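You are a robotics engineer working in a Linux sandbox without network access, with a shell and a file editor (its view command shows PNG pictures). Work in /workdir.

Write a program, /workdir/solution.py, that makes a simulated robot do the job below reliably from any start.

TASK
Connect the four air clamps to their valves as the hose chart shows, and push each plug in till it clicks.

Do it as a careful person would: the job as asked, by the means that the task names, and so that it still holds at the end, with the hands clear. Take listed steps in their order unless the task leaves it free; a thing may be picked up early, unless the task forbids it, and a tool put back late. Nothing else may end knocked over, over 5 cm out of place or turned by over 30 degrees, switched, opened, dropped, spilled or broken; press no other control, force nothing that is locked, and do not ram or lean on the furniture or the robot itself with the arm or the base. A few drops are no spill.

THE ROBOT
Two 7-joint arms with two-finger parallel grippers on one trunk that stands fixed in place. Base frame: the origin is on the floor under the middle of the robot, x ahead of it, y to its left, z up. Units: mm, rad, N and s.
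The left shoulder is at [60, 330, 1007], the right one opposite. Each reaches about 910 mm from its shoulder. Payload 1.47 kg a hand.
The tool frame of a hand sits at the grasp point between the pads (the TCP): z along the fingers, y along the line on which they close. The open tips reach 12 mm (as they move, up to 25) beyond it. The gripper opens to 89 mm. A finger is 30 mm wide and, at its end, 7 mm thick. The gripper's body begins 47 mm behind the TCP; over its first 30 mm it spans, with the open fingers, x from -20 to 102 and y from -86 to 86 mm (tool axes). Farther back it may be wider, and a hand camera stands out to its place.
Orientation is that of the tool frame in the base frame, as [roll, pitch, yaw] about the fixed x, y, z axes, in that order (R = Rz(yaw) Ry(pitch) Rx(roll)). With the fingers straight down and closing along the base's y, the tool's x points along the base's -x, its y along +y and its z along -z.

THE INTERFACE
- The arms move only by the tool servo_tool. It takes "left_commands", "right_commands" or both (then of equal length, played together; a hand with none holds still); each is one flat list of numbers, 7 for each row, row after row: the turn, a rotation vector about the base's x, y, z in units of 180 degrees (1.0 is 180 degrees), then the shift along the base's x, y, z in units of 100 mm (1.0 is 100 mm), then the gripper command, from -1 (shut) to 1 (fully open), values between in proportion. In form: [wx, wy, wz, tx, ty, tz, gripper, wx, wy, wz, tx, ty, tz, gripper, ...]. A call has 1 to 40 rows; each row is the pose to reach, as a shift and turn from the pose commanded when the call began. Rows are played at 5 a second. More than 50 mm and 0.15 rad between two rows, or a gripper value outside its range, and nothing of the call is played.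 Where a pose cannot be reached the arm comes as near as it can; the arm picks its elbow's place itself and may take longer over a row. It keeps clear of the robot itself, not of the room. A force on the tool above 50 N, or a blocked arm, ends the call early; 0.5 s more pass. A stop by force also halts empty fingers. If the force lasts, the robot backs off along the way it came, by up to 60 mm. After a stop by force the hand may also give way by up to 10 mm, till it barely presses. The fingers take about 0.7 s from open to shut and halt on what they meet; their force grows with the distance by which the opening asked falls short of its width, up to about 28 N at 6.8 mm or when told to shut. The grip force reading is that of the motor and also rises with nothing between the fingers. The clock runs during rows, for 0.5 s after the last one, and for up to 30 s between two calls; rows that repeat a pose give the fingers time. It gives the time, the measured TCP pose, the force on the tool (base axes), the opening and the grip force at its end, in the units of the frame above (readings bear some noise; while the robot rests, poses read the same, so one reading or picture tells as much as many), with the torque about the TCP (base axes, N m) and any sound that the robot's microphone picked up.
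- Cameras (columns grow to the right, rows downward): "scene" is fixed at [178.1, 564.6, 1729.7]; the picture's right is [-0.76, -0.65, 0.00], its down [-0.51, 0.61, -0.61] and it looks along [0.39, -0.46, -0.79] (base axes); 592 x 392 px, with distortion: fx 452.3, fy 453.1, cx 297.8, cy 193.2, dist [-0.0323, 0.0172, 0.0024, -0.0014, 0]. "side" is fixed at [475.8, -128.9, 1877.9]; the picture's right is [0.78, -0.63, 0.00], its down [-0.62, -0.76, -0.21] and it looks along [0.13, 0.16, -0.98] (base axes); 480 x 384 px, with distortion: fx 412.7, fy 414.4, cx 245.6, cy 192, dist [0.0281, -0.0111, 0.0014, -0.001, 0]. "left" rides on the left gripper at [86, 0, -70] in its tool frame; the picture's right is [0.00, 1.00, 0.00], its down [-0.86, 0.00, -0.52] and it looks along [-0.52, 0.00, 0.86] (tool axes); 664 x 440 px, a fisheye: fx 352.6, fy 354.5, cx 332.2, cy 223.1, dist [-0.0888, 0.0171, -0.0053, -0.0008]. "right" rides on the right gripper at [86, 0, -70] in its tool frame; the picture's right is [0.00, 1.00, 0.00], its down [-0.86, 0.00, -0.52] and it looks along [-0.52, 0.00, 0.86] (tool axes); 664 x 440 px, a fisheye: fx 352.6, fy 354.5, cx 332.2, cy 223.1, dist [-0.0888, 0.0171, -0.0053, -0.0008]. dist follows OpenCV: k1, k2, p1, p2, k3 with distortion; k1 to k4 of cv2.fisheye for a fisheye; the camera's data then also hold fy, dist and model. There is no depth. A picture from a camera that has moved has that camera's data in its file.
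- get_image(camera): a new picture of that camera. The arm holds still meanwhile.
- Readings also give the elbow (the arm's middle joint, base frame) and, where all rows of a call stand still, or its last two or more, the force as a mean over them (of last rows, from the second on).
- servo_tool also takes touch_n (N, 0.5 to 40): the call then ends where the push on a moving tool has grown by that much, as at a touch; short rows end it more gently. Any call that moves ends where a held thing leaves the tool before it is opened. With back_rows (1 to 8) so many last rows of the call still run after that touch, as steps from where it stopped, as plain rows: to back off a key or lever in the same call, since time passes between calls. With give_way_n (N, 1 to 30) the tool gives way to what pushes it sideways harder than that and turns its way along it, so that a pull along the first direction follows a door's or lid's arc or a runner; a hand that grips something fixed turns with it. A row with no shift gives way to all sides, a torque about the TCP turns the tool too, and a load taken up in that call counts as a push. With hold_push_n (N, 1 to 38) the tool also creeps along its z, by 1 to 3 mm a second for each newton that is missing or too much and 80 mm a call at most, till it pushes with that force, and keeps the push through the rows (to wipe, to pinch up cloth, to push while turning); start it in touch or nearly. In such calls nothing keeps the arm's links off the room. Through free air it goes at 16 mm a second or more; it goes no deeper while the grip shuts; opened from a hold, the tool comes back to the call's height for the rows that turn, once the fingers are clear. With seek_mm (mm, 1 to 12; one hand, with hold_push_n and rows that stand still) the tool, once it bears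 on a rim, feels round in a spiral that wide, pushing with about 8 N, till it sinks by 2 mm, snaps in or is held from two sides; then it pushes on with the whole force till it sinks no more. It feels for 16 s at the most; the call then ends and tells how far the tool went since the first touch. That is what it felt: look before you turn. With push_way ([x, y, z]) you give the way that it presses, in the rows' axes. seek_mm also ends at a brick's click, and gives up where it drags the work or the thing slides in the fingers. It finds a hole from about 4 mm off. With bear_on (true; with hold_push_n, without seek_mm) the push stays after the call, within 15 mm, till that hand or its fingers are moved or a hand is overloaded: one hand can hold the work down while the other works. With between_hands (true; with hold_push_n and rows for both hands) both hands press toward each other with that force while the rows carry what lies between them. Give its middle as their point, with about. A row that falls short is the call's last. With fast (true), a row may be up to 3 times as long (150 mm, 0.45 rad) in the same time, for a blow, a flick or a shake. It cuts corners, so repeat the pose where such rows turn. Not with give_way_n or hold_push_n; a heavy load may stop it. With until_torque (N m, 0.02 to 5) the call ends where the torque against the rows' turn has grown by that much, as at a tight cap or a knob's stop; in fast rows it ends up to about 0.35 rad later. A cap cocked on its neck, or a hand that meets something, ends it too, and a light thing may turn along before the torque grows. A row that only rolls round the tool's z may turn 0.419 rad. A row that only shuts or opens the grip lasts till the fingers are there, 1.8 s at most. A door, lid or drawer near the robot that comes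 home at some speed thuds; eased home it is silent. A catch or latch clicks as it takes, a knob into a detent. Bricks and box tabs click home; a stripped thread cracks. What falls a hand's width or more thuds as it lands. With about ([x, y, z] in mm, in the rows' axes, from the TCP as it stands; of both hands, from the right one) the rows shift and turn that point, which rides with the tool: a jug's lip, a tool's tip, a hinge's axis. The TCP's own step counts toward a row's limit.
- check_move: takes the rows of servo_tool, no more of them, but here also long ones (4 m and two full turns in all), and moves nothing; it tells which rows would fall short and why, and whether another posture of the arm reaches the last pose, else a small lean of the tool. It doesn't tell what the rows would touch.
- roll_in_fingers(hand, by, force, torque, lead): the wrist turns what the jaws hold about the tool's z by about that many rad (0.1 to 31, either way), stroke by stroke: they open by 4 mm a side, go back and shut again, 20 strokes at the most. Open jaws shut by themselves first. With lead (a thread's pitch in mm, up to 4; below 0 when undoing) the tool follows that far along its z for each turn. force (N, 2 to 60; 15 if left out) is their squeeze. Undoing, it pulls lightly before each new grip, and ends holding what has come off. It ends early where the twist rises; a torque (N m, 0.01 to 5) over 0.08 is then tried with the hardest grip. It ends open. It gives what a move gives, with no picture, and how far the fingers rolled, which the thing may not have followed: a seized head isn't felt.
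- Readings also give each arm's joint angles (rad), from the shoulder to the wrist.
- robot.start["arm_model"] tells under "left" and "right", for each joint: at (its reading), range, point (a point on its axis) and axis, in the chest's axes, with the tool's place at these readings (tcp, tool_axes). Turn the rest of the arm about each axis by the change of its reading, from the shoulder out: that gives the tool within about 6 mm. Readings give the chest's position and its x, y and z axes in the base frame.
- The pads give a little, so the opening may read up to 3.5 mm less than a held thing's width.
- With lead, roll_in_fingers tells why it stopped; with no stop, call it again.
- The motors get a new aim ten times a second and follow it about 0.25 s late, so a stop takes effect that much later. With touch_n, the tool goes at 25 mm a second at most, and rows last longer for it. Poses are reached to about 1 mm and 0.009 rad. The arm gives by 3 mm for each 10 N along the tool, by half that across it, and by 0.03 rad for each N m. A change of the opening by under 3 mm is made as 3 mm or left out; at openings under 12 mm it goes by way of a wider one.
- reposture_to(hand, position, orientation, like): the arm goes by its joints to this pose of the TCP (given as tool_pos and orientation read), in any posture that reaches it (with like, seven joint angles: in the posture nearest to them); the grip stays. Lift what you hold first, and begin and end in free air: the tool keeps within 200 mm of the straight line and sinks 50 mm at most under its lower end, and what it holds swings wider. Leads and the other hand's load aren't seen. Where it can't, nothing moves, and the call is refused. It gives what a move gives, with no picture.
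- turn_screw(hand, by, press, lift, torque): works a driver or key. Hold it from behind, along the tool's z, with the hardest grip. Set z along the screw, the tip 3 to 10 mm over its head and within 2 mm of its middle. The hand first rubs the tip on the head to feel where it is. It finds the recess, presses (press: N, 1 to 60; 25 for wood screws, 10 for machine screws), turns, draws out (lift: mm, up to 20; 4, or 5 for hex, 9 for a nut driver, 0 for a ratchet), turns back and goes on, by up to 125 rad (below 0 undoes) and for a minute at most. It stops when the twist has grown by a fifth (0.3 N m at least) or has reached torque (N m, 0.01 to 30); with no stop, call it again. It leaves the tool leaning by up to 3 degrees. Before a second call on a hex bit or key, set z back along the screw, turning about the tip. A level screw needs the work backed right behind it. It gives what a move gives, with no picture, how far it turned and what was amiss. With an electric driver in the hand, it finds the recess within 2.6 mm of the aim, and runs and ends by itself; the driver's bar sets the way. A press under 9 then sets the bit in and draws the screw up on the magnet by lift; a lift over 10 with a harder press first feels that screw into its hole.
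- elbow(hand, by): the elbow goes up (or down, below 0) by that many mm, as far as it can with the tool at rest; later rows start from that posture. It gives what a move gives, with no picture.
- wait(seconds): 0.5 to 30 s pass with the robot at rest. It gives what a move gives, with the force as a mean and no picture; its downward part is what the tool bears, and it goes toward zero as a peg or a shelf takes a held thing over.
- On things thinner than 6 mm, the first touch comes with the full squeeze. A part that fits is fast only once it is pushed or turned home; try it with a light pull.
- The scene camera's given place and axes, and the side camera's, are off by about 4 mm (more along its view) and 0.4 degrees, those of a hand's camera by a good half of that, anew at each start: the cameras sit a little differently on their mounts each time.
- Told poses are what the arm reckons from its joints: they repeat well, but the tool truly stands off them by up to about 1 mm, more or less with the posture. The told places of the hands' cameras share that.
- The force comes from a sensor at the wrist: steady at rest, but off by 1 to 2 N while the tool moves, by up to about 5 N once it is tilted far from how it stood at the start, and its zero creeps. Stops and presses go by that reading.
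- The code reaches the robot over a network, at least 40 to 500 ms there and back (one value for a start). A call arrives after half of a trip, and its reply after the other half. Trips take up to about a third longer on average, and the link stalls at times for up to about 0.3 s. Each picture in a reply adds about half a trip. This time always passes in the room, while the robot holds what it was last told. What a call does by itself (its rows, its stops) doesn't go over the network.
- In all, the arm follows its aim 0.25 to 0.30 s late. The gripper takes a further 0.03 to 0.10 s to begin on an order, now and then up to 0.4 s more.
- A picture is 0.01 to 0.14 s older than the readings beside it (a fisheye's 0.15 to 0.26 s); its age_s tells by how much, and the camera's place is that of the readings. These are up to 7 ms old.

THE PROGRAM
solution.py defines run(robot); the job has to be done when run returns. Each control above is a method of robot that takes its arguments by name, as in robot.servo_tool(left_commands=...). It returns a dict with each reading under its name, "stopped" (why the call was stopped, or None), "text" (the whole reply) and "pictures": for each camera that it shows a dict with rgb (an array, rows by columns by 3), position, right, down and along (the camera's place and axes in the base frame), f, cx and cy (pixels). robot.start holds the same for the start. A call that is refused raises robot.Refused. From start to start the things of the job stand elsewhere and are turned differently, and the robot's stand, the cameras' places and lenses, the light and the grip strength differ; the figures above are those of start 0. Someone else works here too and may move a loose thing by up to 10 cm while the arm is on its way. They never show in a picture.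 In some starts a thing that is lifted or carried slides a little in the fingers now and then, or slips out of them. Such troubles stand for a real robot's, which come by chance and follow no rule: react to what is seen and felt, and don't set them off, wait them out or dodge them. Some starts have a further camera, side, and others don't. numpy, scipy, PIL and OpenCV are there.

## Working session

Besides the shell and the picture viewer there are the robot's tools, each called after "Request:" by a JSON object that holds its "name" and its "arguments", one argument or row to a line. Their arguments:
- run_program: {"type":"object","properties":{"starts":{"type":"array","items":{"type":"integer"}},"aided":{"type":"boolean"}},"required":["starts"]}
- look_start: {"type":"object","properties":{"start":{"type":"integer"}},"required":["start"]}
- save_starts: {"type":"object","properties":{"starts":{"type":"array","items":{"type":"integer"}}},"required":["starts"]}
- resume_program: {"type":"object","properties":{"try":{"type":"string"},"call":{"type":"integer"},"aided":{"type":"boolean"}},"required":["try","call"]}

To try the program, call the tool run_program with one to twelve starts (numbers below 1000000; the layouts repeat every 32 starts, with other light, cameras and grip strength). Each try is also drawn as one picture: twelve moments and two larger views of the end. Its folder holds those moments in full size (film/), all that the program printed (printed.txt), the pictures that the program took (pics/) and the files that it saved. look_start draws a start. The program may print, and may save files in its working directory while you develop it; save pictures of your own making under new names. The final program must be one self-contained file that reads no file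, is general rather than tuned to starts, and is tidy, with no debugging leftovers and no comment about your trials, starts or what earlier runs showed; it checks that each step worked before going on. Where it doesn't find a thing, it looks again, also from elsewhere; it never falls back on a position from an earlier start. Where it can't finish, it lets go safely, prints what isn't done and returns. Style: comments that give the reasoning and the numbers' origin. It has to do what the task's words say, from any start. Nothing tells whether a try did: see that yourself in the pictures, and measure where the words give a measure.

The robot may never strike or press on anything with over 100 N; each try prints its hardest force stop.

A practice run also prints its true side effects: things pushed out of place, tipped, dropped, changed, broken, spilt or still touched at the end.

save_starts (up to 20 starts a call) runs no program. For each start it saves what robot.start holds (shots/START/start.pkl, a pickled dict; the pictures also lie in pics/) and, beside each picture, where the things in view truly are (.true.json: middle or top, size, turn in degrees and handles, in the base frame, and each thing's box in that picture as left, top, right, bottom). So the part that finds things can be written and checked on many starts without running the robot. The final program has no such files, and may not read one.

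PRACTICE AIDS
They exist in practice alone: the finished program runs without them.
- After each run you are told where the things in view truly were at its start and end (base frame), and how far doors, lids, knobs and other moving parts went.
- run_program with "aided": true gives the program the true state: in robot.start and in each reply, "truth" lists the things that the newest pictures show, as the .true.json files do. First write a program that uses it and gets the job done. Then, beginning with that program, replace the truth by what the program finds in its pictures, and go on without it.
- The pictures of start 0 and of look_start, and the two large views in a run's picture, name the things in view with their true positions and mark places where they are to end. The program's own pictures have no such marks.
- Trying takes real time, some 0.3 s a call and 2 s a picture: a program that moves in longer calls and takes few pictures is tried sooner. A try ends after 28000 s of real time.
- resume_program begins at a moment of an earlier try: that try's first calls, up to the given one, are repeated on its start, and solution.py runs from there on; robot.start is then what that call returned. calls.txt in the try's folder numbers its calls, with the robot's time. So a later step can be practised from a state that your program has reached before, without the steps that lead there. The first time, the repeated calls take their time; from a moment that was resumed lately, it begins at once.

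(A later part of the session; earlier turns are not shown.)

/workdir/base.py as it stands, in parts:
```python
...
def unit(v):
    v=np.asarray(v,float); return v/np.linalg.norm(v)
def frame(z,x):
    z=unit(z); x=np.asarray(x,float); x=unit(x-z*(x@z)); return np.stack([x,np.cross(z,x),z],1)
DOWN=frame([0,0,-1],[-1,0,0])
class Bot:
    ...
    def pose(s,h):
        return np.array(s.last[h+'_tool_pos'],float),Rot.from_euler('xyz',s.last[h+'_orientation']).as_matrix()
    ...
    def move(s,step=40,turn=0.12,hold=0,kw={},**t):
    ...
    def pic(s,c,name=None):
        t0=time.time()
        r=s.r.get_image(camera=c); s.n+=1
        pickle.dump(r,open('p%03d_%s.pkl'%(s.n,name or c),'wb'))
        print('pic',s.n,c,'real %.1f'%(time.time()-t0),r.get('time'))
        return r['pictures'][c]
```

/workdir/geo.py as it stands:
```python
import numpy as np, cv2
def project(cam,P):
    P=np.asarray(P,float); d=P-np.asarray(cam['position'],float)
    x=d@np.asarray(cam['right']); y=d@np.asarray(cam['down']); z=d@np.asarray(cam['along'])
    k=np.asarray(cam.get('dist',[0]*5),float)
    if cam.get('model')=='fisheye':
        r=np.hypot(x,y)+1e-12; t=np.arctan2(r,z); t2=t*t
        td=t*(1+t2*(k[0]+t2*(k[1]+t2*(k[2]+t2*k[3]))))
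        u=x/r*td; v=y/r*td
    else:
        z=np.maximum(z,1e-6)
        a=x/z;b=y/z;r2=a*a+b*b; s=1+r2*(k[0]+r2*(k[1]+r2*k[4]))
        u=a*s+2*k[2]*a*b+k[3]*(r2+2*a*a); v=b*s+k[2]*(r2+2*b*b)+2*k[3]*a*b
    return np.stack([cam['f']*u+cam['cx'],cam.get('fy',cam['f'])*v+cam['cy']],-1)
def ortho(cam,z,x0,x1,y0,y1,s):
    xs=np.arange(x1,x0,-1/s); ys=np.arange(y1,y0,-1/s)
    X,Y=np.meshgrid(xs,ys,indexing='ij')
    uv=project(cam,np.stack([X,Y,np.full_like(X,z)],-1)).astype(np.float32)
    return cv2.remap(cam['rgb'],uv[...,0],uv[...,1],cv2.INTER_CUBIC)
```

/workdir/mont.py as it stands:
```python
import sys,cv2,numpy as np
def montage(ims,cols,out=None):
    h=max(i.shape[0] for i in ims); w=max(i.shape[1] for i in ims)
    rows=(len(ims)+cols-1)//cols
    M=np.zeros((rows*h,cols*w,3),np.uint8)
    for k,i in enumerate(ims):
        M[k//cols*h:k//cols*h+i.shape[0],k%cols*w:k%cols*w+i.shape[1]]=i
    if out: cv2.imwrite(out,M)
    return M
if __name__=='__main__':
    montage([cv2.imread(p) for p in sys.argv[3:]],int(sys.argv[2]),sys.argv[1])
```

View /workdir/v/a.png

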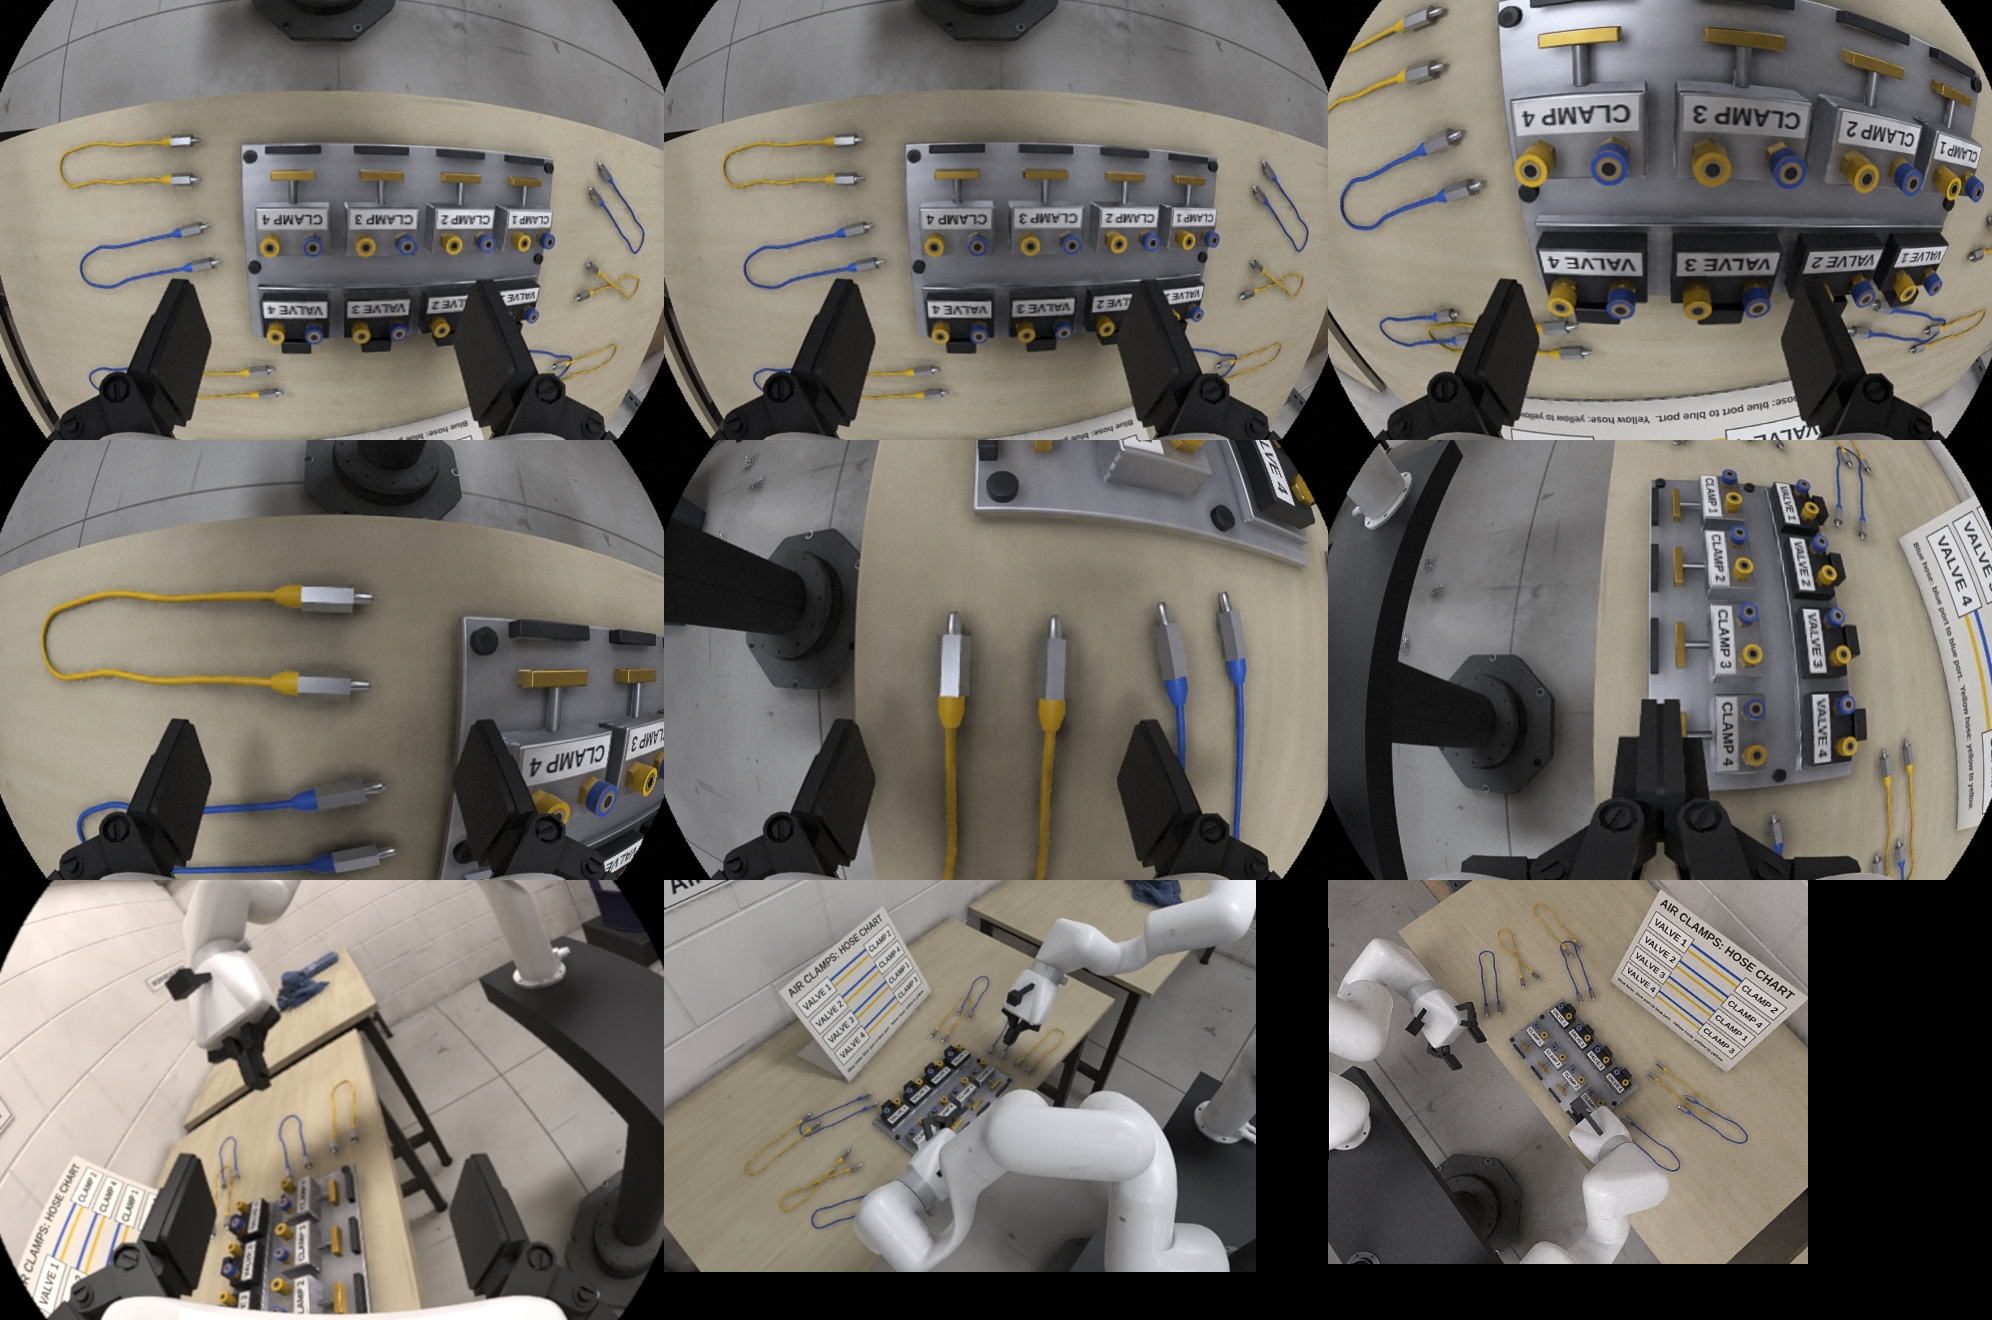

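```bash
cd /workdir; cat >> geo.py <<'E'
import json,pickle
def load(path):
    c=json.load(open(path.replace('.png','.json'))); c['rgb']=cv2.imread(path)[...,::-1].copy(); return c
def rays(cam,uv):
    uv=np.asarray(uv,float); a=(uv[...,0]-cam['cx'])/cam['f']; b=(uv[...,1]-cam['cy'])/cam.get('fy',cam['f'])
    k=np.asarray(cam['dist'],float)
    if cam['model']=='fisheye':
        td=np.hypot(a,b)+1e-12; t=td.copy()
        for _ in range(12):
            t2=t*t; t=td/(1+t2*(k[0]+t2*(k[1]+t2*(k[2]+t2*k[3]))))
        x,y,z=a/td*np.sin(t),b/td*np.sin(t),np.cos(t)
    else:
        x,y=a.copy(),b.copy()
        for _ in range(12):
            r2=x*x+y*y; s=1+r2*(k[0]+r2*(k[1]+r2*k[4]))
            x,y=(a-2*k[2]*x*y-k[3]*(r2+2*x*x))/s,(b-k[2]*(r2+2*y*y)-2*k[3]*x*y)/s
        z=np.ones_like(x)
    d=x[...,None]*np.array(cam['right'])+y[...,None]*np.array(cam['down'])+z[...,None]*np.array(cam['along'])
    return d/np.linalg.norm(d,axis=-1,keepdims=True)
def onplane(cam,uv,z):
    d=rays(cam,uv); p=np.array(cam['position']); return p+d*((z-p[2])/d[...,2])[...,None]
def tri(obs):
    A=np.zeros((3,3));b=np.zeros(3)
    for c,uv in obs:
        d=rays(c,uv); M=np.eye(3)-np.outer(d,d); A+=M; b+=M@np.array(c['position'])
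    P=np.linalg.solve(A,b); return P,[np.round(project(c,P)-uv,1) for c,uv in obs]
E
python3 - <<'E'
from geo import *
from mont import montage
d='runs/003_start0/pics/'
c=load(d+'012_right.png')
im=ortho(c,745.5,515,590,-200,-120,10)[...,::-1].copy()
for k in range(0,80,5):
    cv2.line(im,(k*10,0),(k*10,10 if k%10 else 20),(0,0,255),1);cv2.line(im,(0,k*10),(10 if k%10 else 20,k*10),(0,0,255),1)
c2=load(d+'007_right.png')
im2=cv2.resize(c2['rgb'][120:340,170:500,::-1],None,fx=3.4,fy=3.4,interpolation=cv2.INTER_CUBIC)
cv2.imwrite('v/a.png',np.hstack([im[:748],im2[:748]]))
a=load(d+'002_right.png'); b=load(d+'014_right.png')
for n,obs in dict(c4y=[(a,(270,246)),(c2,(204,171)),(b,(427,316))],c4b=[(a,(313,247)),(c2,(282,164)),(b,(428,268))],c3y=[(a,(365,247)),(c2,(384,169)),(b,(425,214))],c3b=[(a,(406,246)),(c2,(460,174)),(b,(421,171))],
   v4y=[(a,(275,334)),(c2,(234,305)),(b,(520,306))],v4b=[(a,(314,336)),(c2,(293,305)),(b,(521,263))],v3y=[(a,(362,335)),(c2,(369,309))],c1b=[(a,(549,241)),(b,(401,37))]).items():
    print(n,tri([(c,np.array(u,float)) for c,u in obs]))
E
```

```text
c4y (array([622.66227673, -59.09244004, 792.31425057]), [array([1. , 1.2]), array([-0.7, -0.7]), array([-0.8,  0.8])])
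c4b (array([624.01770503, -22.36702053, 789.26841496]), [array([1.8, 0.3]), array([0.9, 3.9]), array([-2.4,  2.5])])
c3y (array([624.11075317,  21.55183966, 791.82247693]), [array([1.9, 0.5]), array([-0.8,  2. ]), array([-1.5,  1.8])])
c3b (array([621.70371353,  55.12676216, 799.42532332]), [array([1.6, 0.6]), array([0.9, 2.3]), array([-1.5,  2.3])])
v4y (array([709.78741052, -59.41669995, 791.67345677]), [array([2. , 1.6]), array([-1.2, -0.1]), array([-1.4,  1.6])])
v4b (array([714.93299865, -22.9973211 , 786.48185043]), [array([1.9, 1.3]), array([1.2, 2. ]), array([-2.3,  3.2])])
v3y (array([710.51845421,  20.64785664, 791.8669841 ]), [array([0.4, 0. ]), array([-0.7, -0. ])])
c1b (array([626.0707122 , 222.24684546, 787.0534338 ]), [array([0.1, 0.2]), array([-0.1,  0.1])])
```

View /workdir/v/a.png

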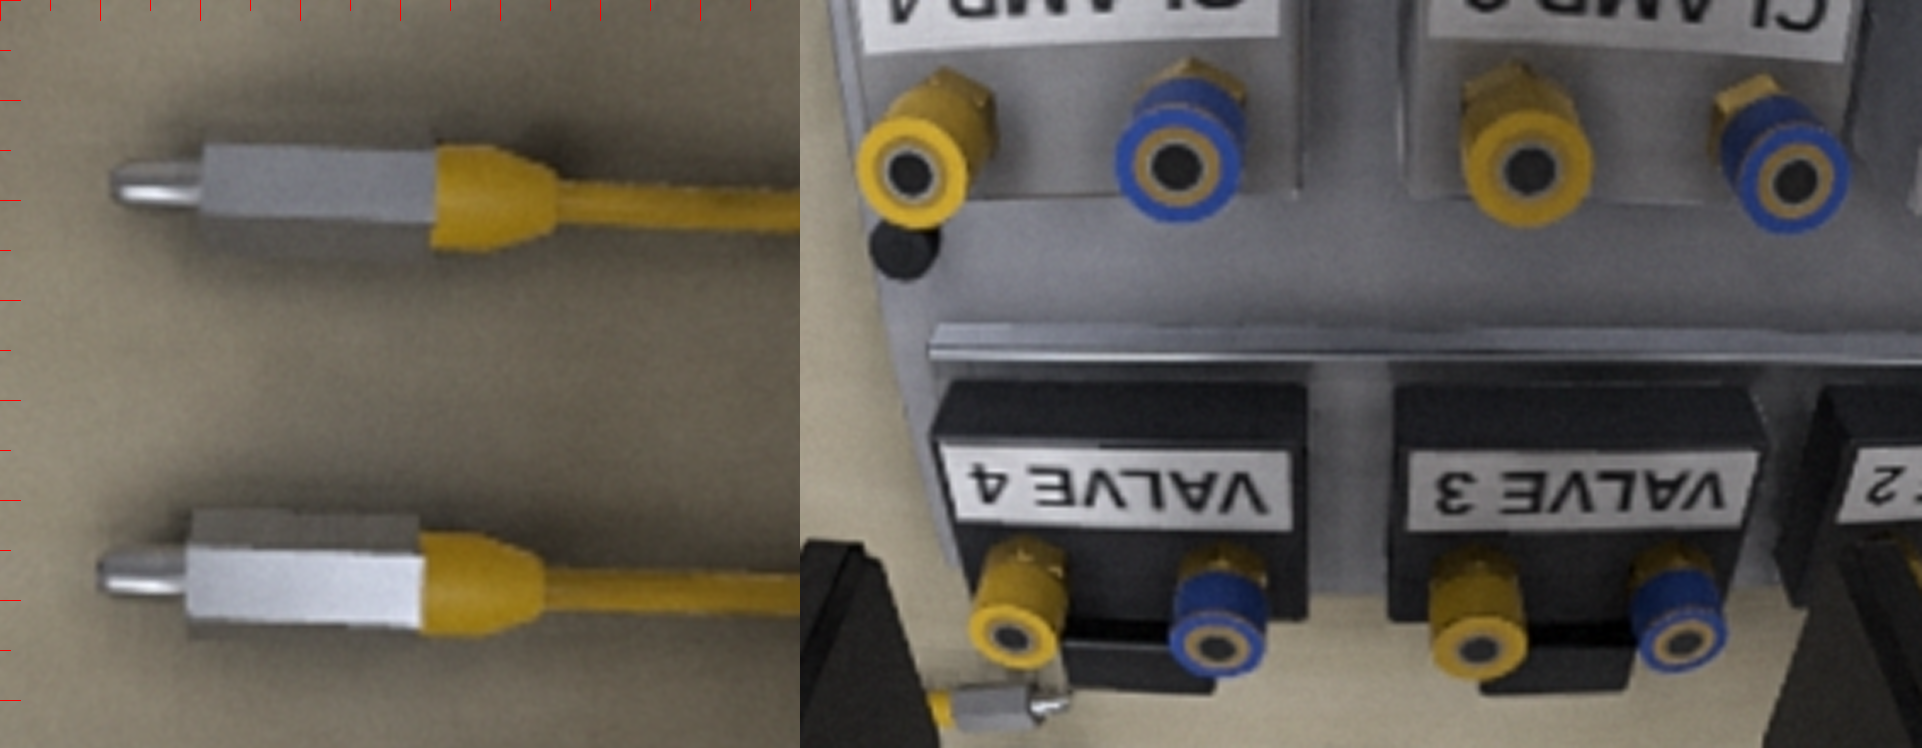

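```bash
cd /workdir; cat > kin.py <<'E'
import numpy as np
from scipy.spatial.transform import Rotation as Rot
def skew(a): return np.array([[0,-a[2],a[1]],[a[2],0,-a[0]],[-a[1],a[0],0]])
class Kin:
    def __init__(s,start,h):
        m=start['arm_model'][h]; C=np.array(start['chest axes'],float).T; o=np.array(start['chest position'],float)
        s.q0=np.array(m['at']); s.lim=np.array(m['range']); s.P=np.array(m['point'])@C.T+o
        s.A=np.array(m['axis'])@C.T; s.A/=np.linalg.norm(s.A,axis=1,keepdims=True)
        s.tcp=C@np.array(m['tcp'])+o; s.R=Rot.from_matrix(C@np.array(m['tool_axes']).T).as_matrix()
        s.K=np.array([skew(a) for a in s.A]); s.K2=s.K@s.K
    def fk(s,q):
        d=np.asarray(q)-s.q0; Rs=np.eye(3)+np.sin(d)[:,None,None]*s.K+(1-np.cos(d))[:,None,None]*s.K2
        R=np.eye(3); t=np.zeros(3); P=np.zeros((7,3)); A=np.zeros((7,3))
        for i in range(7):
            P[i]=R@s.P[i]+t; A[i]=R@s.A[i]; R=R@Rs[i]; t=P[i]-R@s.P[i]
        return R@s.tcp+t,R@s.R,P,A
    def ik(s,p,R,q,margin=0.08,it=60,pull=None):
        q=np.array(q,float); lo=s.lim[:,0]+margin; hi=s.lim[:,1]-margin; lo[3]=0.45
        for k in range(it):
            t,Rq,P,A=s.fk(q); e=np.r_[(p-t)/300,Rot.from_matrix(R@Rq.T).as_rotvec()]
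            if np.abs(e).max()<2e-3 and (pull is None or k>15): return q
            J=np.vstack([np.cross(A,t-P).T/300,A.T])
            for _ in range(2):
                Ji=J.T@np.linalg.inv(J@J.T+1e-3*np.eye(6)); dq=Ji@e
                if pull is not None and k<it-20: dq+=0.3*(np.eye(7)-Ji@J)@(pull-q)
                st=((q<=lo)&(dq<0))|((q>=hi)&(dq>0))
                if not st.any(): break
                J[:,st]=0
            q=np.clip(q+dq/max(1,np.abs(dq).max()/0.4),lo,hi)
        return None
E
cat > t1.py <<'E'
import pickle
from kin import *; from base import *
s=pickle.load(open('shots/0/start.pkl','rb'))
np.set_printoptions(precision=2,suppress=True,linewidth=150)
K={h:Kin(s,h) for h in('left','right')}
print(K['right'].fk([0.841, 0.251, -0.632, 1.988, 1.101, 1.068, -1.958])[0])
def held(tip,front,beta):
    t=unit(tip); f=unit(front); b=np.radians(beta)
    return frame(np.cos(b)*t-np.sin(b)*f,np.sin(b)*t+np.cos(b)*f)
for h,sg in(('right',-1),('left',1)):
  k=K[h]
  for az in (-30,0,30,60,90):
    for p in ([600,sg*200,820],[690,sg*200,820],[600,0,820],[690,sg*-80,820],[600,sg*-170,820]):
        f=np.array([-np.cos(np.radians(az)),sg*np.sin(np.radians(az)),0])
        R=held([0,0,-1],f,30); out=[]
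        for q7 in(-2.5,2.5):
            q=k.q0.copy(); q=np.array([0.6,0.7,0,1.4,0,1.0,q7]); q[0]*=1
            r=k.ik(np.array(p,float),R,q,pull=q); out.append(r)
        print(h,az,p,*out)
E
python3 t1.py; python3 - <<'E'
import pickle
for i in range(8):
    s=pickle.load(open(f'/workdir/shots/{i}/start.pkl','rb')); print(s['left_joint angles'],s['right_joint angles'])
E
```

```text
[550.4  -61.21 949.38]
right -30 [600, -200, 820] [ 0.95  0.43 -0.67  2.19 -0.49  0.3  -1.8 ] None
right -30 [690, -200, 820] [ 0.76  0.65 -0.54  1.85 -0.22  0.38 -2.07] None
right -30 [600, 0, 820] [ 1.05  0.66 -0.45  1.73 -0.37  0.65 -1.63] None
right -30 [690, 80, 820] [ 0.87  1.12 -0.35  0.89 -0.21  1.   -1.78] None
right -30 [600, 170, 820] [ 1.04  1.14 -0.34  0.83 -0.23  1.12 -1.62] None
right 0 [600, -200, 820] [ 0.65  0.35 -0.43  2.33 -0.27 -0.02 -2.59] [ 0.92  0.42 -0.57  2.3   0.62  0.01  2.97]
right 0 [690, -200, 820] [ 0.38  0.54 -0.19  1.98 -0.2   0.12 -2.71] [ 0.73  0.62 -0.49  1.95  0.58  0.16  2.97]
right 0 [600, 0, 820] [ 0.96  0.56 -0.41  1.95 -0.37  0.26 -2.15] None
right 0 [690, 80, 820] [ 0.81  0.91 -0.26  1.31 -0.24  0.54 -2.27] None
right 0 [600, 170, 820] [ 1.02  0.89 -0.28  1.33 -0.31  0.62 -2.04] None
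right 30 [600, -200, 820] [-0.56  0.46  0.67  2.28 -0.7   0.04 -2.97] [-0.08  0.34  0.37  2.29  0.64  0.03  2.22]
right 30 [690, -200, 820] [-0.56  0.73  0.75  1.91 -0.82  0.26 -2.97] [0.07 0.54 0.16 1.95 0.49 0.18 2.34]
right 30 [600, 0, 820] [ 0.45  0.51  0.07  2.03 -0.3   0.08 -2.87] [ 0.73  0.52 -0.15  2.03  0.33  0.08  2.91]
right 30 [690, 80, 820] [ 0.51  0.85  0.08  1.44 -0.23  0.34 -2.92] [ 0.8   0.87 -0.27  1.43  0.38  0.36  2.97]
right 30 [600, 170, 820] [ 0.78  0.8  -0.03  1.51 -0.29  0.33 -2.65] [ 1.28  0.94 -0.65  1.48  0.75  0.43  2.97]
right 60 [600, -200, 820] None [0.07 0.36 0.1  2.13 0.9  0.47 1.47]
right 60 [690, -200, 820] None [-0.08  0.61  0.24  1.78  0.59  0.53  1.71]
right 60 [600, 0, 820] [-0.57  1.16  1.25  1.86 -1.33  0.65 -2.97] [0.19 0.55 0.37 1.96 0.4  0.24 2.18]
right 60 [690, 80, 820] None [0.4  0.88 0.2  1.36 0.25 0.47 2.38]
right 60 [600, 170, 820] [ 0.08  1.06  0.89  1.44 -0.98  0.54 -2.97] [0.62 0.81 0.14 1.5  0.21 0.35 2.61]
right 90 [600, -200, 820] None [-0.06  0.47  0.15  1.91  0.64  0.83  1.19]
right 90 [690, -200, 820] None [-0.15  0.76  0.27  1.48  0.42  0.94  1.36]
right 90 [600, 0, 820] None [0.09 0.64 0.4  1.75 0.43 0.62 1.64]
right 90 [690, 80, 820] None [0.29 1.06 0.34 1.02 0.23 0.88 1.86]
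right 90 [600, 170, 820] None [0.41 0.93 0.37 1.29 0.22 0.67 2.02]
left -30 [600, 200, 820] [ 0.95  0.43 -0.67  2.19 -0.49  0.3  -1.8 ] None
left -30 [690, 200, 820] [ 0.76  0.65 -0.54  1.85 -0.22  0.38 -2.07] None
left -30 [600, 0, 820] [ 1.05  0.66 -0.45  1.73 -0.37  0.65 -1.63] None
left -30 [690, -80, 820] [ 0.87  1.12 -0.35  0.89 -0.21  0.99 -1.78] None
left -30 [600, -170, 820] [ 1.04  1.14 -0.34  0.84 -0.23  1.12 -1.62] None
left 0 [600, 200, 820] [ 0.65  0.35 -0.43  2.33 -0.27 -0.02 -2.59] [ 0.92  0.42 -0.57  2.3   0.62  0.    2.97]
left 0 [690, 200, 820] [ 0.38  0.54 -0.19  1.98 -0.2   0.12 -2.71] [ 0.73  0.62 -0.49  1.95  0.58  0.16  2.97]
left 0 [600, 0, 820] [ 0.96  0.56 -0.42  1.95 -0.37  0.26 -2.15] None
left 0 [690, -80, 820] [ 0.81  0.91 -0.26  1.32 -0.24  0.53 -2.27] None
left 0 [600, -170, 820] [ 1.02  0.89 -0.28  1.33 -0.31  0.62 -2.04] None
left 30 [600, 200, 820] [-0.57  0.46  0.67  2.28 -0.71  0.03 -2.97] [-0.08  0.34  0.37  2.29  0.64  0.03  2.22]
left 30 [690, 200, 820] [-0.56  0.73  0.75  1.91 -0.82  0.26 -2.97] [0.06 0.54 0.16 1.95 0.49 0.18 2.33]
left 30 [600, 0, 820] [ 0.45  0.51  0.07  2.03 -0.3   0.08 -2.87] [ 0.73  0.52 -0.15  2.03  0.33  0.08  2.91]
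left 30 [690, -80, 820] [ 0.51  0.84  0.08  1.44 -0.23  0.34 -2.92] [ 0.8   0.87 -0.27  1.43  0.37  0.36  2.97]
left 30 [600, -170, 820] [ 0.78  0.8  -0.03  1.52 -0.29  0.33 -2.65] [ 1.28  0.94 -0.65  1.48  0.75  0.43  2.97]
left 60 [600, 200, 820] None [0.07 0.36 0.1  2.13 0.9  0.47 1.47]
left 60 [690, 200, 820] None [-0.08  0.61  0.24  1.78  0.59  0.53  1.71]
left 60 [600, 0, 820] [-0.57  1.16  1.25  1.86 -1.33  0.65 -2.97] [0.19 0.55 0.37 1.96 0.41 0.24 2.18]
left 60 [690, -80, 820] None [0.39 0.88 0.2  1.36 0.25 0.47 2.38]
left 60 [600, -170, 820] [ 0.07  1.06  0.88  1.44 -0.98  0.54 -2.97] [0.62 0.8  0.14 1.51 0.21 0.35 2.6 ]
left 90 [600, 200, 820] None [-0.06  0.47  0.14  1.92  0.64  0.83  1.18]
left 90 [690, 200, 820] None [-0.15  0.76  0.27  1.48  0.42  0.94  1.36]
left 90 [600, 0, 820] None [0.09 0.64 0.4  1.75 0.43 0.62 1.64]
left 90 [690, -80, 820] None [0.28 1.05 0.34 1.02 0.24 0.88 1.86]
left 90 [600, -170, 820] None [0.41 0.92 0.37 1.29 0.22 0.67 2.02]
[-0.958, -0.264, 0.134, 2.142, 0.037, 1.26, 2.304] [1.435, -0.44, -0.857, 2.091, -0.337, 1.361, -2.442]
[1.063, -0.396, -0.384, 2.04, -0.147, 1.471, -2.421] [1.304, -0.752, -0.703, 2.107, -0.459, 1.646, -2.429]
[0.696, -0.18, -0.223, 2.128, -0.044, 1.189, -2.649] [1.124, -0.609, -0.808, 2.213, -0.433, 1.395, -2.646]
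[0.689, -0.232, -0.241, 2.142, -0.058, 1.225, -2.667] [1.365, -0.62, -0.759, 2.056, -0.412, 1.566, -2.431]
[0.696, -0.248, -0.243, 2.039, -0.063, 1.346, -2.67] [1.426, -0.51, -0.817, 2.025, -0.365, 1.485, -2.431]
[-0.834, -0.265, 0.164, 1.957, 0.044, 1.447, 2.461] [1.405, -0.548, -0.813, 2.082, -0.391, 1.466, -2.424]
[-0.904, -0.265, 0.147, 1.969, 0.04, 1.436, 2.375] [1.422, -0.517, -0.817, 2.037, -0.37, 1.482, -2.431]
[-0.494, -0.265, -0.017, 1.998, -0.003, 1.407, 2.632] [1.297, -0.75, -0.689, 2.08, -0.454, 1.676, -2.435]
```

```bash
cd /workdir; cat >> base.py <<'E'
    def go(s,h,p,R,seed):
        k=Kin(s.r.start,h); seed=np.array(seed,float); q=k.ik(np.array(p,float),R,seed,pull=seed)
        t0=time.time()
        s.last=s.r.reposture_to(hand=h,position=[float(v) for v in p],orientation=[float(v) for v in Rot.from_matrix(R).as_euler('xyz')],like=[float(v) for v in q])
        p0,R0=s.pose(h); print('go t',s.last['time'],'real %.1f'%(time.time()-t0),s.last['stopped'],h,p0,'err',np.round(p0-p,1),round(Rot.from_matrix(R@R0.T).magnitude(),3),'q',s.last[h+'_joint angles'],np.round(q,2))
def held(tip,front,beta):
    t=unit(tip); f=unit(front); b=np.radians(beta)
    return frame(np.cos(b)*t-np.sin(b)*f,np.sin(b)*t+np.cos(b)*f)
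def lookat(cam_pos,target,xhint):
    a=unit(np.array(target,float)-cam_pos); xh=np.array(xhint,float); u=unit(xh-a*(xh@a))
    z=0.856*a+0.517*u; x=-0.517*a+0.856*u
    R=frame(z,x); return np.array(cam_pos,float)-R@np.array([86,0,-70]),R
def G(w): return w/44.5-1
UP=np.array([0,0,1.])
np.set_printoptions(precision=2,suppress=True,linewidth=150)
E
cat kin.py base.py > solution.py; cat >> solution.py <<'E'
def run(robot):
    b=Bot(robot)
    t=np.array([np.cos(np.radians(88)),np.sin(np.radians(88)),0]); c=np.array([571,-154,740.])
    R=held(t,UP,30); corner=np.array([-15,0,24.7])
    p=c-R@corner
    b.move(right=([480,-200,950],DOWN,G(27)))
    b.go('right',p+[0,0,80],R,[0.4,0.6,-0.5,2,1.3,1.2,-2.0])
    b.go('left',*lookat(np.array([400,130,1000.]),[570,-150,950],[0,0,1]),[0.9,0.5,-1,2.2,1,1.5,0])
    b.move(right=(p+[0,0,12],R)); b.pic('right')
    r=b.move(right=(p+[0,0,-5],R),step=3,kw=dict(touch_n=3)); print(r['text'])
    p1,_=b.pose('right')
    b.move(right=(p1+[0,0,1.0],R))
    b.move(right=(p1+[0,0,1.0],R,-1),hold=3); b.pic('right')
    b.move(right=(p1+[0,0,100],R)); b.pic('right'); b.pic('left')
    b.move(right=(p1+[0,0,250],R)); b.pic('left')
    b.move(right=(p1+[0,0,400],R)); b.pic('left');b.pic('left');b.pic('left')
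    robot.wait(seconds=3); b.pic('left'); b.pic('left'); b.pic('scene'); b.pic('right')
E
```

```text
(no output)
```

Request:
{"name": "run_program", "arguments": {
  "starts": [0]
}}

```text
start 0: the program ran to its end; ended at 27 s after 23 calls; force stops 0; side effects: yellow hose a is still touched; picture: runs/004_start0/film.png
truly, at the start (base frame, mm): blue hose middle [618.0, 442.0, 743.0]; blue hose plug middle [582.0, 342.0, 746.0], turned 105.0 degrees; blue hose plug middle [548.0, 360.0, 746.0], turned 52.0 degrees; yellow hose middle [549.0, -259.0, 743.0]; yellow hose plug middle [571.0, -154.0, 746.0], turned 88.0 degrees; yellow hose plug middle [533.0, -153.0, 746.0], turned 88.0 degrees; blue hose middle [664.0, -245.0, 743.0]; blue hose plug middle [660.0, -138.0, 746.0], turned 102.0 degrees; blue hose plug middle [623.0, -146.0, 746.0], turned 102.0 degrees; yellow hose middle [721.0, 461.0, 744.0]; yellow hose plug middle [724.0, 357.0, 746.0], turned -84.0 degrees; yellow hose plug middle [683.0, 364.0, 746.0], turned -109.0 degrees; blue hose middle [836.0, 311.0, 743.0]; blue hose plug middle [817.0, 205.0, 746.0], turned 3.0 degrees; blue hose plug middle [781.0, 219.0, 746.0], turned 41.0 degrees; yellow hose middle [833.0, -189.0, 743.0]
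truly, at the end (base frame, mm): blue hose middle [618.0, 442.0, 743.0]; blue hose plug middle [582.0, 342.0, 746.0], turned 105.0 degrees; blue hose plug middle [548.0, 360.0, 746.0], turned 52.0 degrees; yellow hose middle [586.0, -231.0, 995.0]; yellow hose plug middle [571.0, -154.0, 1144.0], turned 58.0 degrees; yellow hose plug middle [589.0, -260.0, 807.0], turned 85.0 degrees; blue hose middle [664.0, -245.0, 743.0]; blue hose plug middle [660.0, -138.0, 746.0], turned 102.0 degrees; blue hose plug middle [623.0, -146.0, 746.0], turned 102.0 degrees; yellow hose middle [721.0, 461.0, 744.0]; yellow hose plug middle [724.0, 357.0, 746.0], turned -84.0 degrees; yellow hose plug middle [683.0, 364.0, 746.0], turned -109.0 degrees; blue hose middle [836.0, 311.0, 743.0]; blue hose plug middle [817.0, 205.0, 746.0], turned 3.0 degrees; blue hose plug middle [781.0, 219.0, 746.0], turned 41.0 degrees; yellow hose middle [833.0, -189.0, 743.0]
 [1.2, -1.6, -1.6] w 26.7 0.0 q [0.26, 0.686, -0.349, 1.943, 1.429, 1.306, -2.569]
pic 1 right real 1.1 None
move 6 t 13.9 real 1.0 stopped in row 6 (right hand): the force on the tool changed by as much as was asked; the commanded pose now lies on the row's line, as far along as the tool got []
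   right [ 570.7 -168.4  765. ] err [ 0.2 -0.5  4.7] 0.004 F [0.7, -1.5, -1.2] w 26.7 0.4 q [0.251, 0.716, -0.34, 1.934, 1.44, 1.3, -2.592]
time: 13.9
left_tool_pos: [450.4, 47.0, 947.1]
left_orientation: [0.012, -1.18, 2.106]
left_force: [-2.2, 2.2, -2.1]
left_moment: [-0.12, -0.04, 0.09]
left_width: 88.7
left_grasp_force: 0.1
left_joint angles: [1.038, 0.497, -0.679, 2.717, 2.683, 2.096, -2.831]
left_elbow: [178.1, 195.0, 1245.1]
right_tool_pos: [570.7, -168.4, 765.0]
right_orientation: [3.14, -1.05, 1.534]
right_force: [0.7, -1.5, -1.2]
right_moment: [0.33, 0.09, 0.15]
right_width: 26.7
right_grasp_force: 0.4
right_joint angles: [0.251, 0.716, -0.34, 1.934, 1.44, 1.3, -2.592]
right_elbow: [287.1, -290.1, 1196.2]
right joints allow a turn about the tool's z of: [5.585, -0.349]
chest position: [0.1, -0.2, 1006.7]
chest axes: [[1.0, 0.0, 0.0], [0.0, 1.0, 0.0], [0.0, 0.0, 1.0]]
stopped in row 6 (right hand): the force on the tool changed by as much as was asked; the commanded pose now lies on the row's line, as far along as the tool got
move 1 t 14.9 real 0.5 None []
   right [ 570.8 -168.3  766.3] err [0.1 0.1 0.3] 0.007 F [1.0, -1.2, -1.9] w 26.7 0.1 q [0.255, 0.71, -0.342, 1.934, 1.433, 1.295, -2.58]
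move 1 t 16.4 real 1.1 None []
   right [ 570.6 -168.7  766.1] err [-0.1 -0.3  0.1] 0.004 F [1.4, -1.4, -1.0] w 12.7 27.8 q [0.253, 0.712, -0.34, 1.934, 1.435, 1.297, -2.594]
pic 2 right real 1.1 None
move 3 t 18.1 real 1.6 None []
   right [ 570.1 -168.   864.3] err [-0.6  0.4 -0.7] 0.004 F [1.0, -1.1, -2.3] w 12.7 28.0 q [0.276, 0.471, -0.372, 1.997, 1.319, 1.312, -2.419]
pic 3 right real 1.0 None
pic 4 left real 1.0 None
move 4 t 20.1 real 1.7 None []
   right [ 570.4 -168.6 1015.8] err [-0.3 -0.2  0.8] 0.007 F [0.9, -1.4, -2.2] w 12.7 28.4 q [0.281, 0.208, -0.387, 1.923, 1.15, 1.398, -2.1]
pic 5 left real 0.9 None
move 4 t 21.9 real 1.8 None []
   right [ 570.7 -167.7 1163.9] err [ 0.   0.7 -1.1] 0.007 F [1.1, -1.3, -2.4] w 12.7 28.0 q [0.26, 0.099, -0.379, 1.677, 1.073, 1.546, -1.782]
pic 6 left real 1.1 None
pic 7 left real 0.9 None
pic 8 left real 0.9 None
pic 9 left real 0.9 None
pic 10 left real 0.9 None
pic 11 scene real 0.7 None
pic 12 right real 1.0 None
```

```bash
cd /workdir; cat > show.sh <<'E'
#!/bin/bash
# show.sh run cols [pattern]
cd /workdir/runs/$1*/pics; python3 /workdir/mont.py /workdir/v/a.png $2 $(ls *.png | grep -v ^000 | grep -E "${3:-.}")
E
chmod +x show.sh; ./show.sh 004 3; head -8 runs/004*/printed.txt
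```

```text
move 3 t 1.3 real 0.6 None []
   right [ 479.9 -199.8  949.9] err [-0.1  0.2 -0.1] 0.003 F [0.1, 0.1, -0.1] w 26.7 0.1 q [1.518, -0.202, -1.162, 2.173, -0.213, 1.065, -2.676]
go t 4.0 real 1.2 None right [ 570.7 -167.9  845.8] err [ 0.2 -0.   0.5] 0.004 q [0.304, 0.524, -0.403, 1.984, 1.351, 1.326, -2.454] [ 0.34  0.53 -0.45  1.99  1.37  1.34 -2.46]
go t 10.6 real 2.9 None left [450.2  47.  946.9] err [-0.4  0.4 -0.4] 0.004 q [1.04, 0.497, -0.679, 2.717, 2.684, 2.096, -2.831] [ 1.1   0.52 -0.73  2.72  2.71  2.11 -2.8 ]
move 2 t 11.7 real 0.8 None []
   right [ 571.  -167.5  777.6] err [0.5 0.4 0.3] 0.006 F [1.2, -1.6, -1.6] w 26.7 0.0 q [0.26, 0.686, -0.349, 1.943, 1.429, 1.306, -2.569]
pic 1 right real 1.1 None
move 6 t 13.9 real 1.0 stopped in row 6 (right hand): the force on the tool changed by as much as was asked; the commanded pose now lies on the row's line, as far along as the tool got []
```

View /workdir/v/a.png

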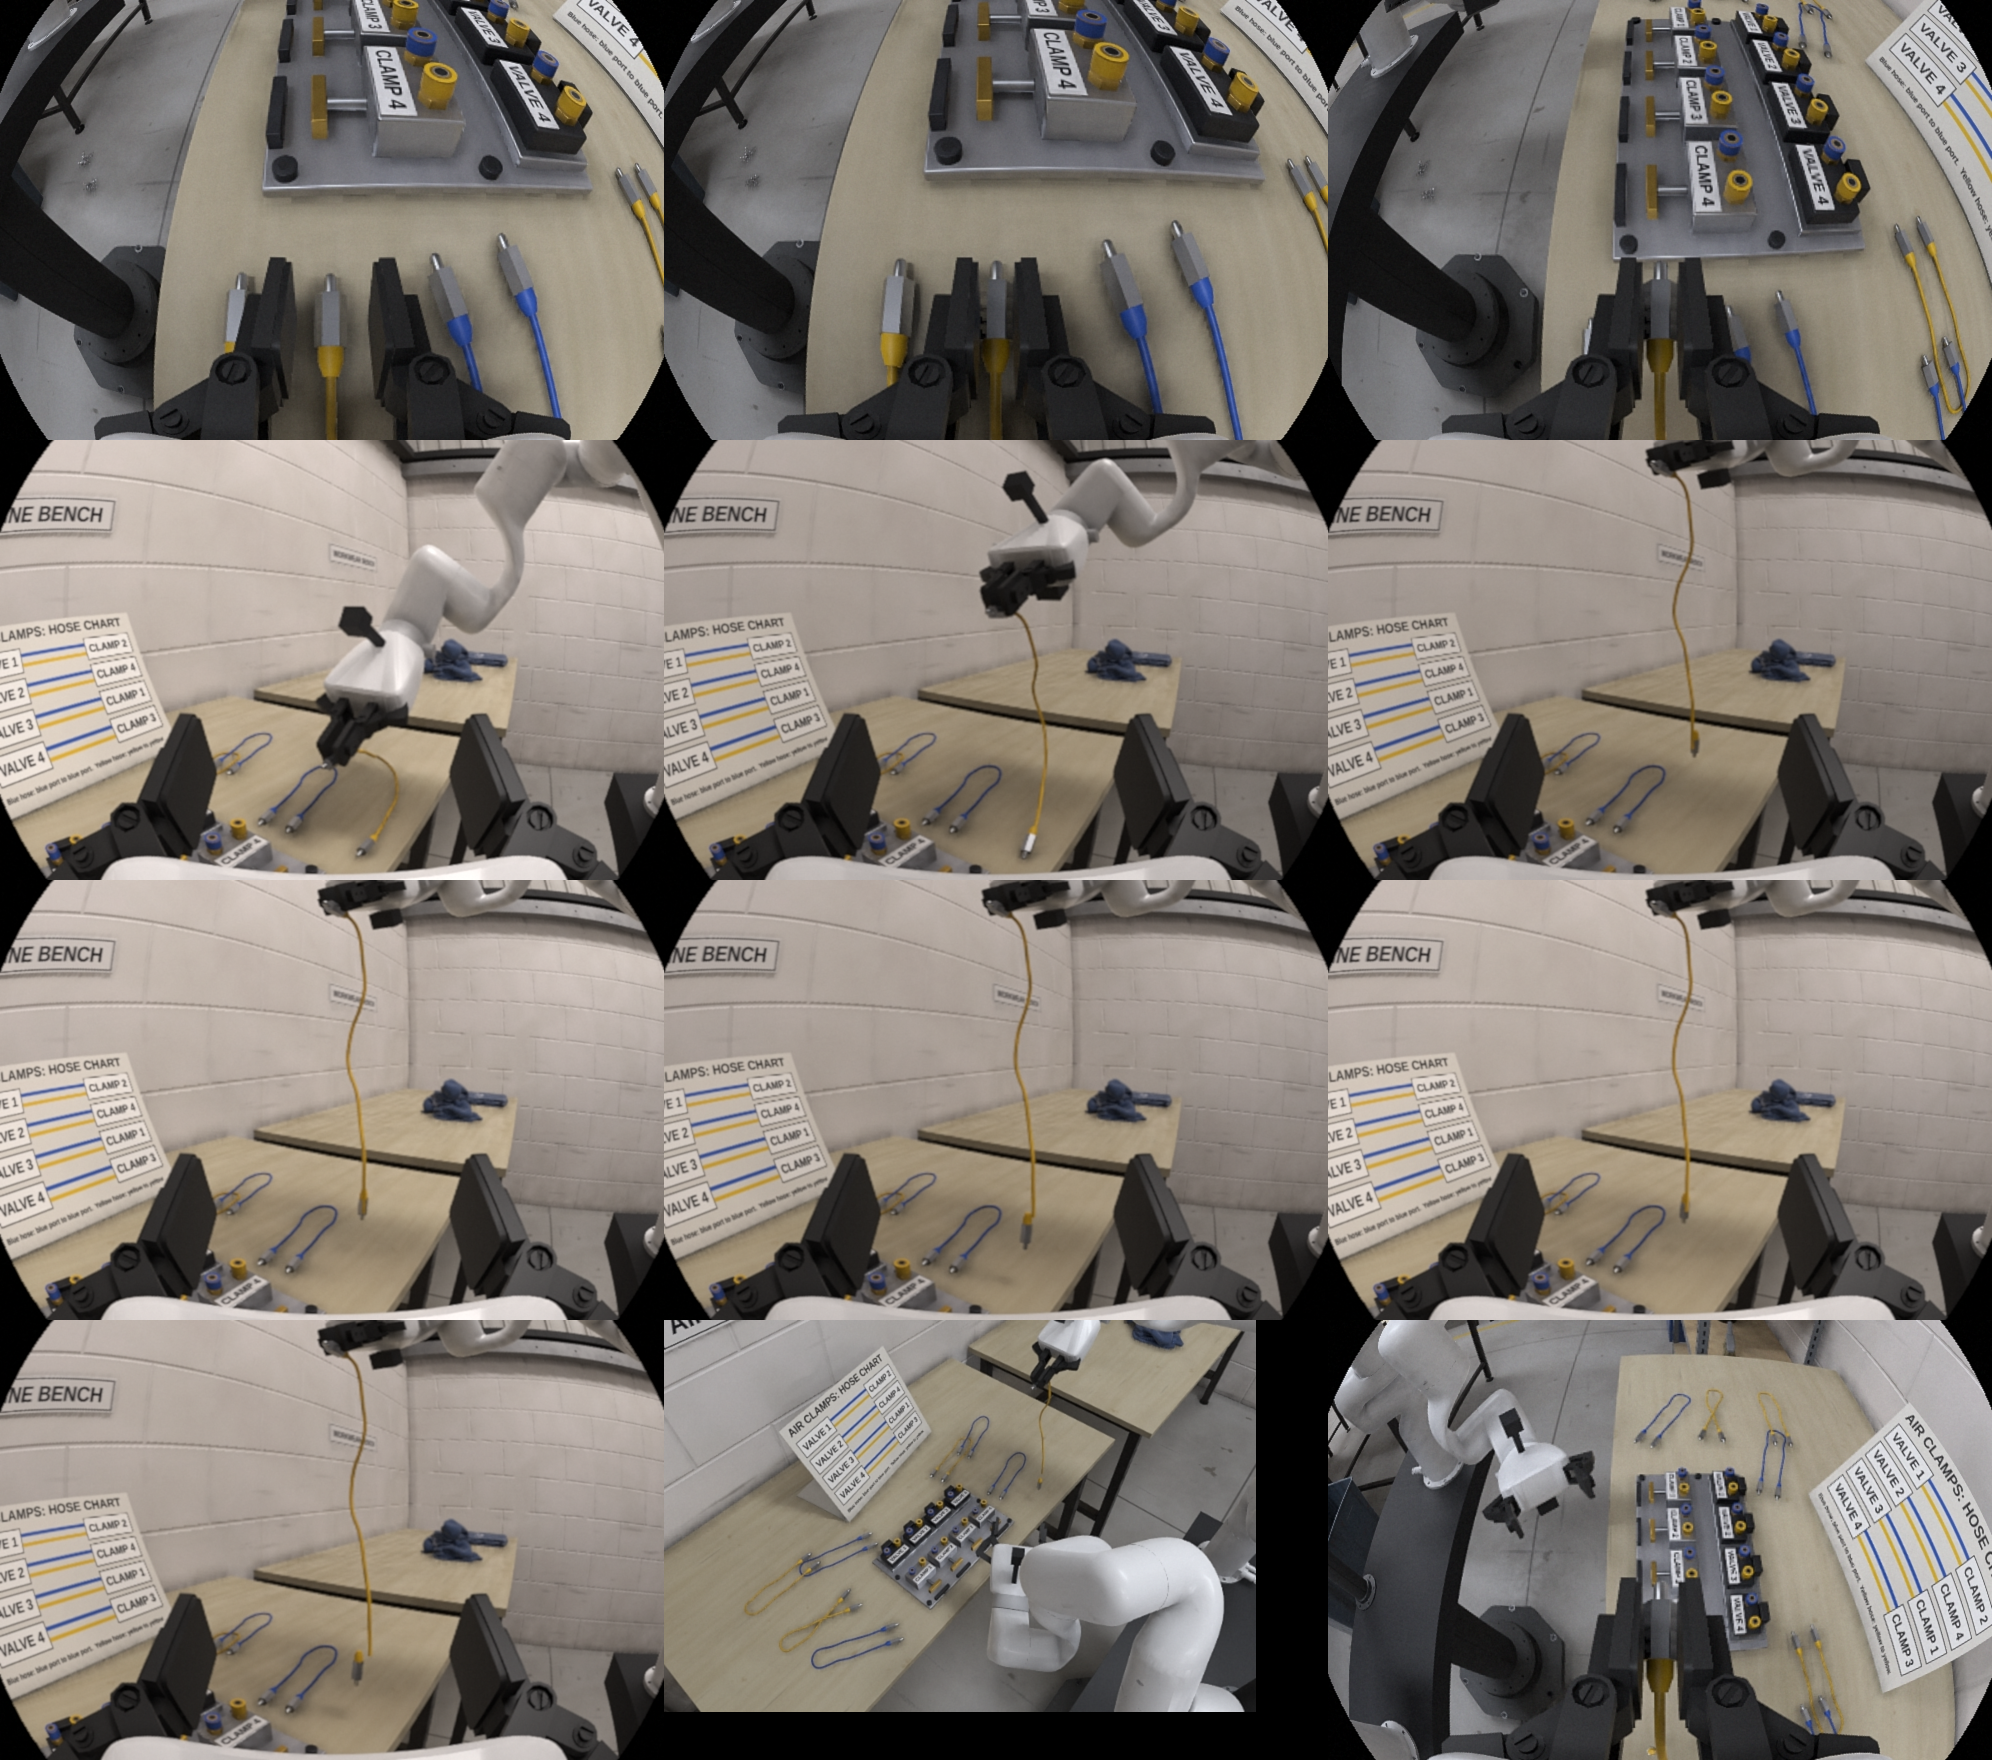

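```bash
cd /workdir; cat kin.py base.py > solution.py; cat >> solution.py <<'E'
def run(robot):
    b=Bot(robot)
    for k in range(4):
        robot.wait(seconds=3); b.pic('left');b.pic('left');b.pic('left')
    b.move(left=(b.pose('left')[0]+[0,120,0],b.pose('left')[1]))
    R=held([0,0,-1],[-1,0,0],30)
    Rg=held([0,1,0],UP,30)
    # nipple tip in the tool frame
    tip=np.array([-15,0,24.7])+Rg.T@np.array([0,22,4.5])
    port=np.array([622.5,-58.5,790.])
    b.go('right',np.array([600,-150,1100.]),R,[0.9,0.5,-0.5,2,-0.3,0.2,-2.3])
    b.move(right=(port+[0,0,15]-R@tip,R))
    b.go('left',*lookat(np.array([600,130,930.]),port,[0,0,1]),[0.9,0.5,-1,2.2,1,1.5,0])
    b.pic('left');b.pic('right')
    r=b.move(right=(port+[0,0,-4]-R@tip,R),step=3,kw=dict(touch_n=3)); print(r['text'])
    b.pic('left');b.pic('right')
    r=robot.servo_tool(right_commands=[0,0,0,0,0,0,-1]*5,hold_push_n=25,seek_mm=5,push_way=[0,0,-1]); print(r['text']); b.last=r
    b.pic('left');b.pic('right')
    p,_=b.pose('right')
    r=b.move(right=(p+[0,0,10],R),step=2,kw=dict(touch_n=6)); print(r['text'])
    b.pic('left')
    p,_=b.pose('right')
    b.move(right=(p,R,G(25)),hold=3)
    b.move(right=(p-R[:,2]*80,R))
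    b.pic('left');b.pic('right')
E
```

```text
(no output)
```

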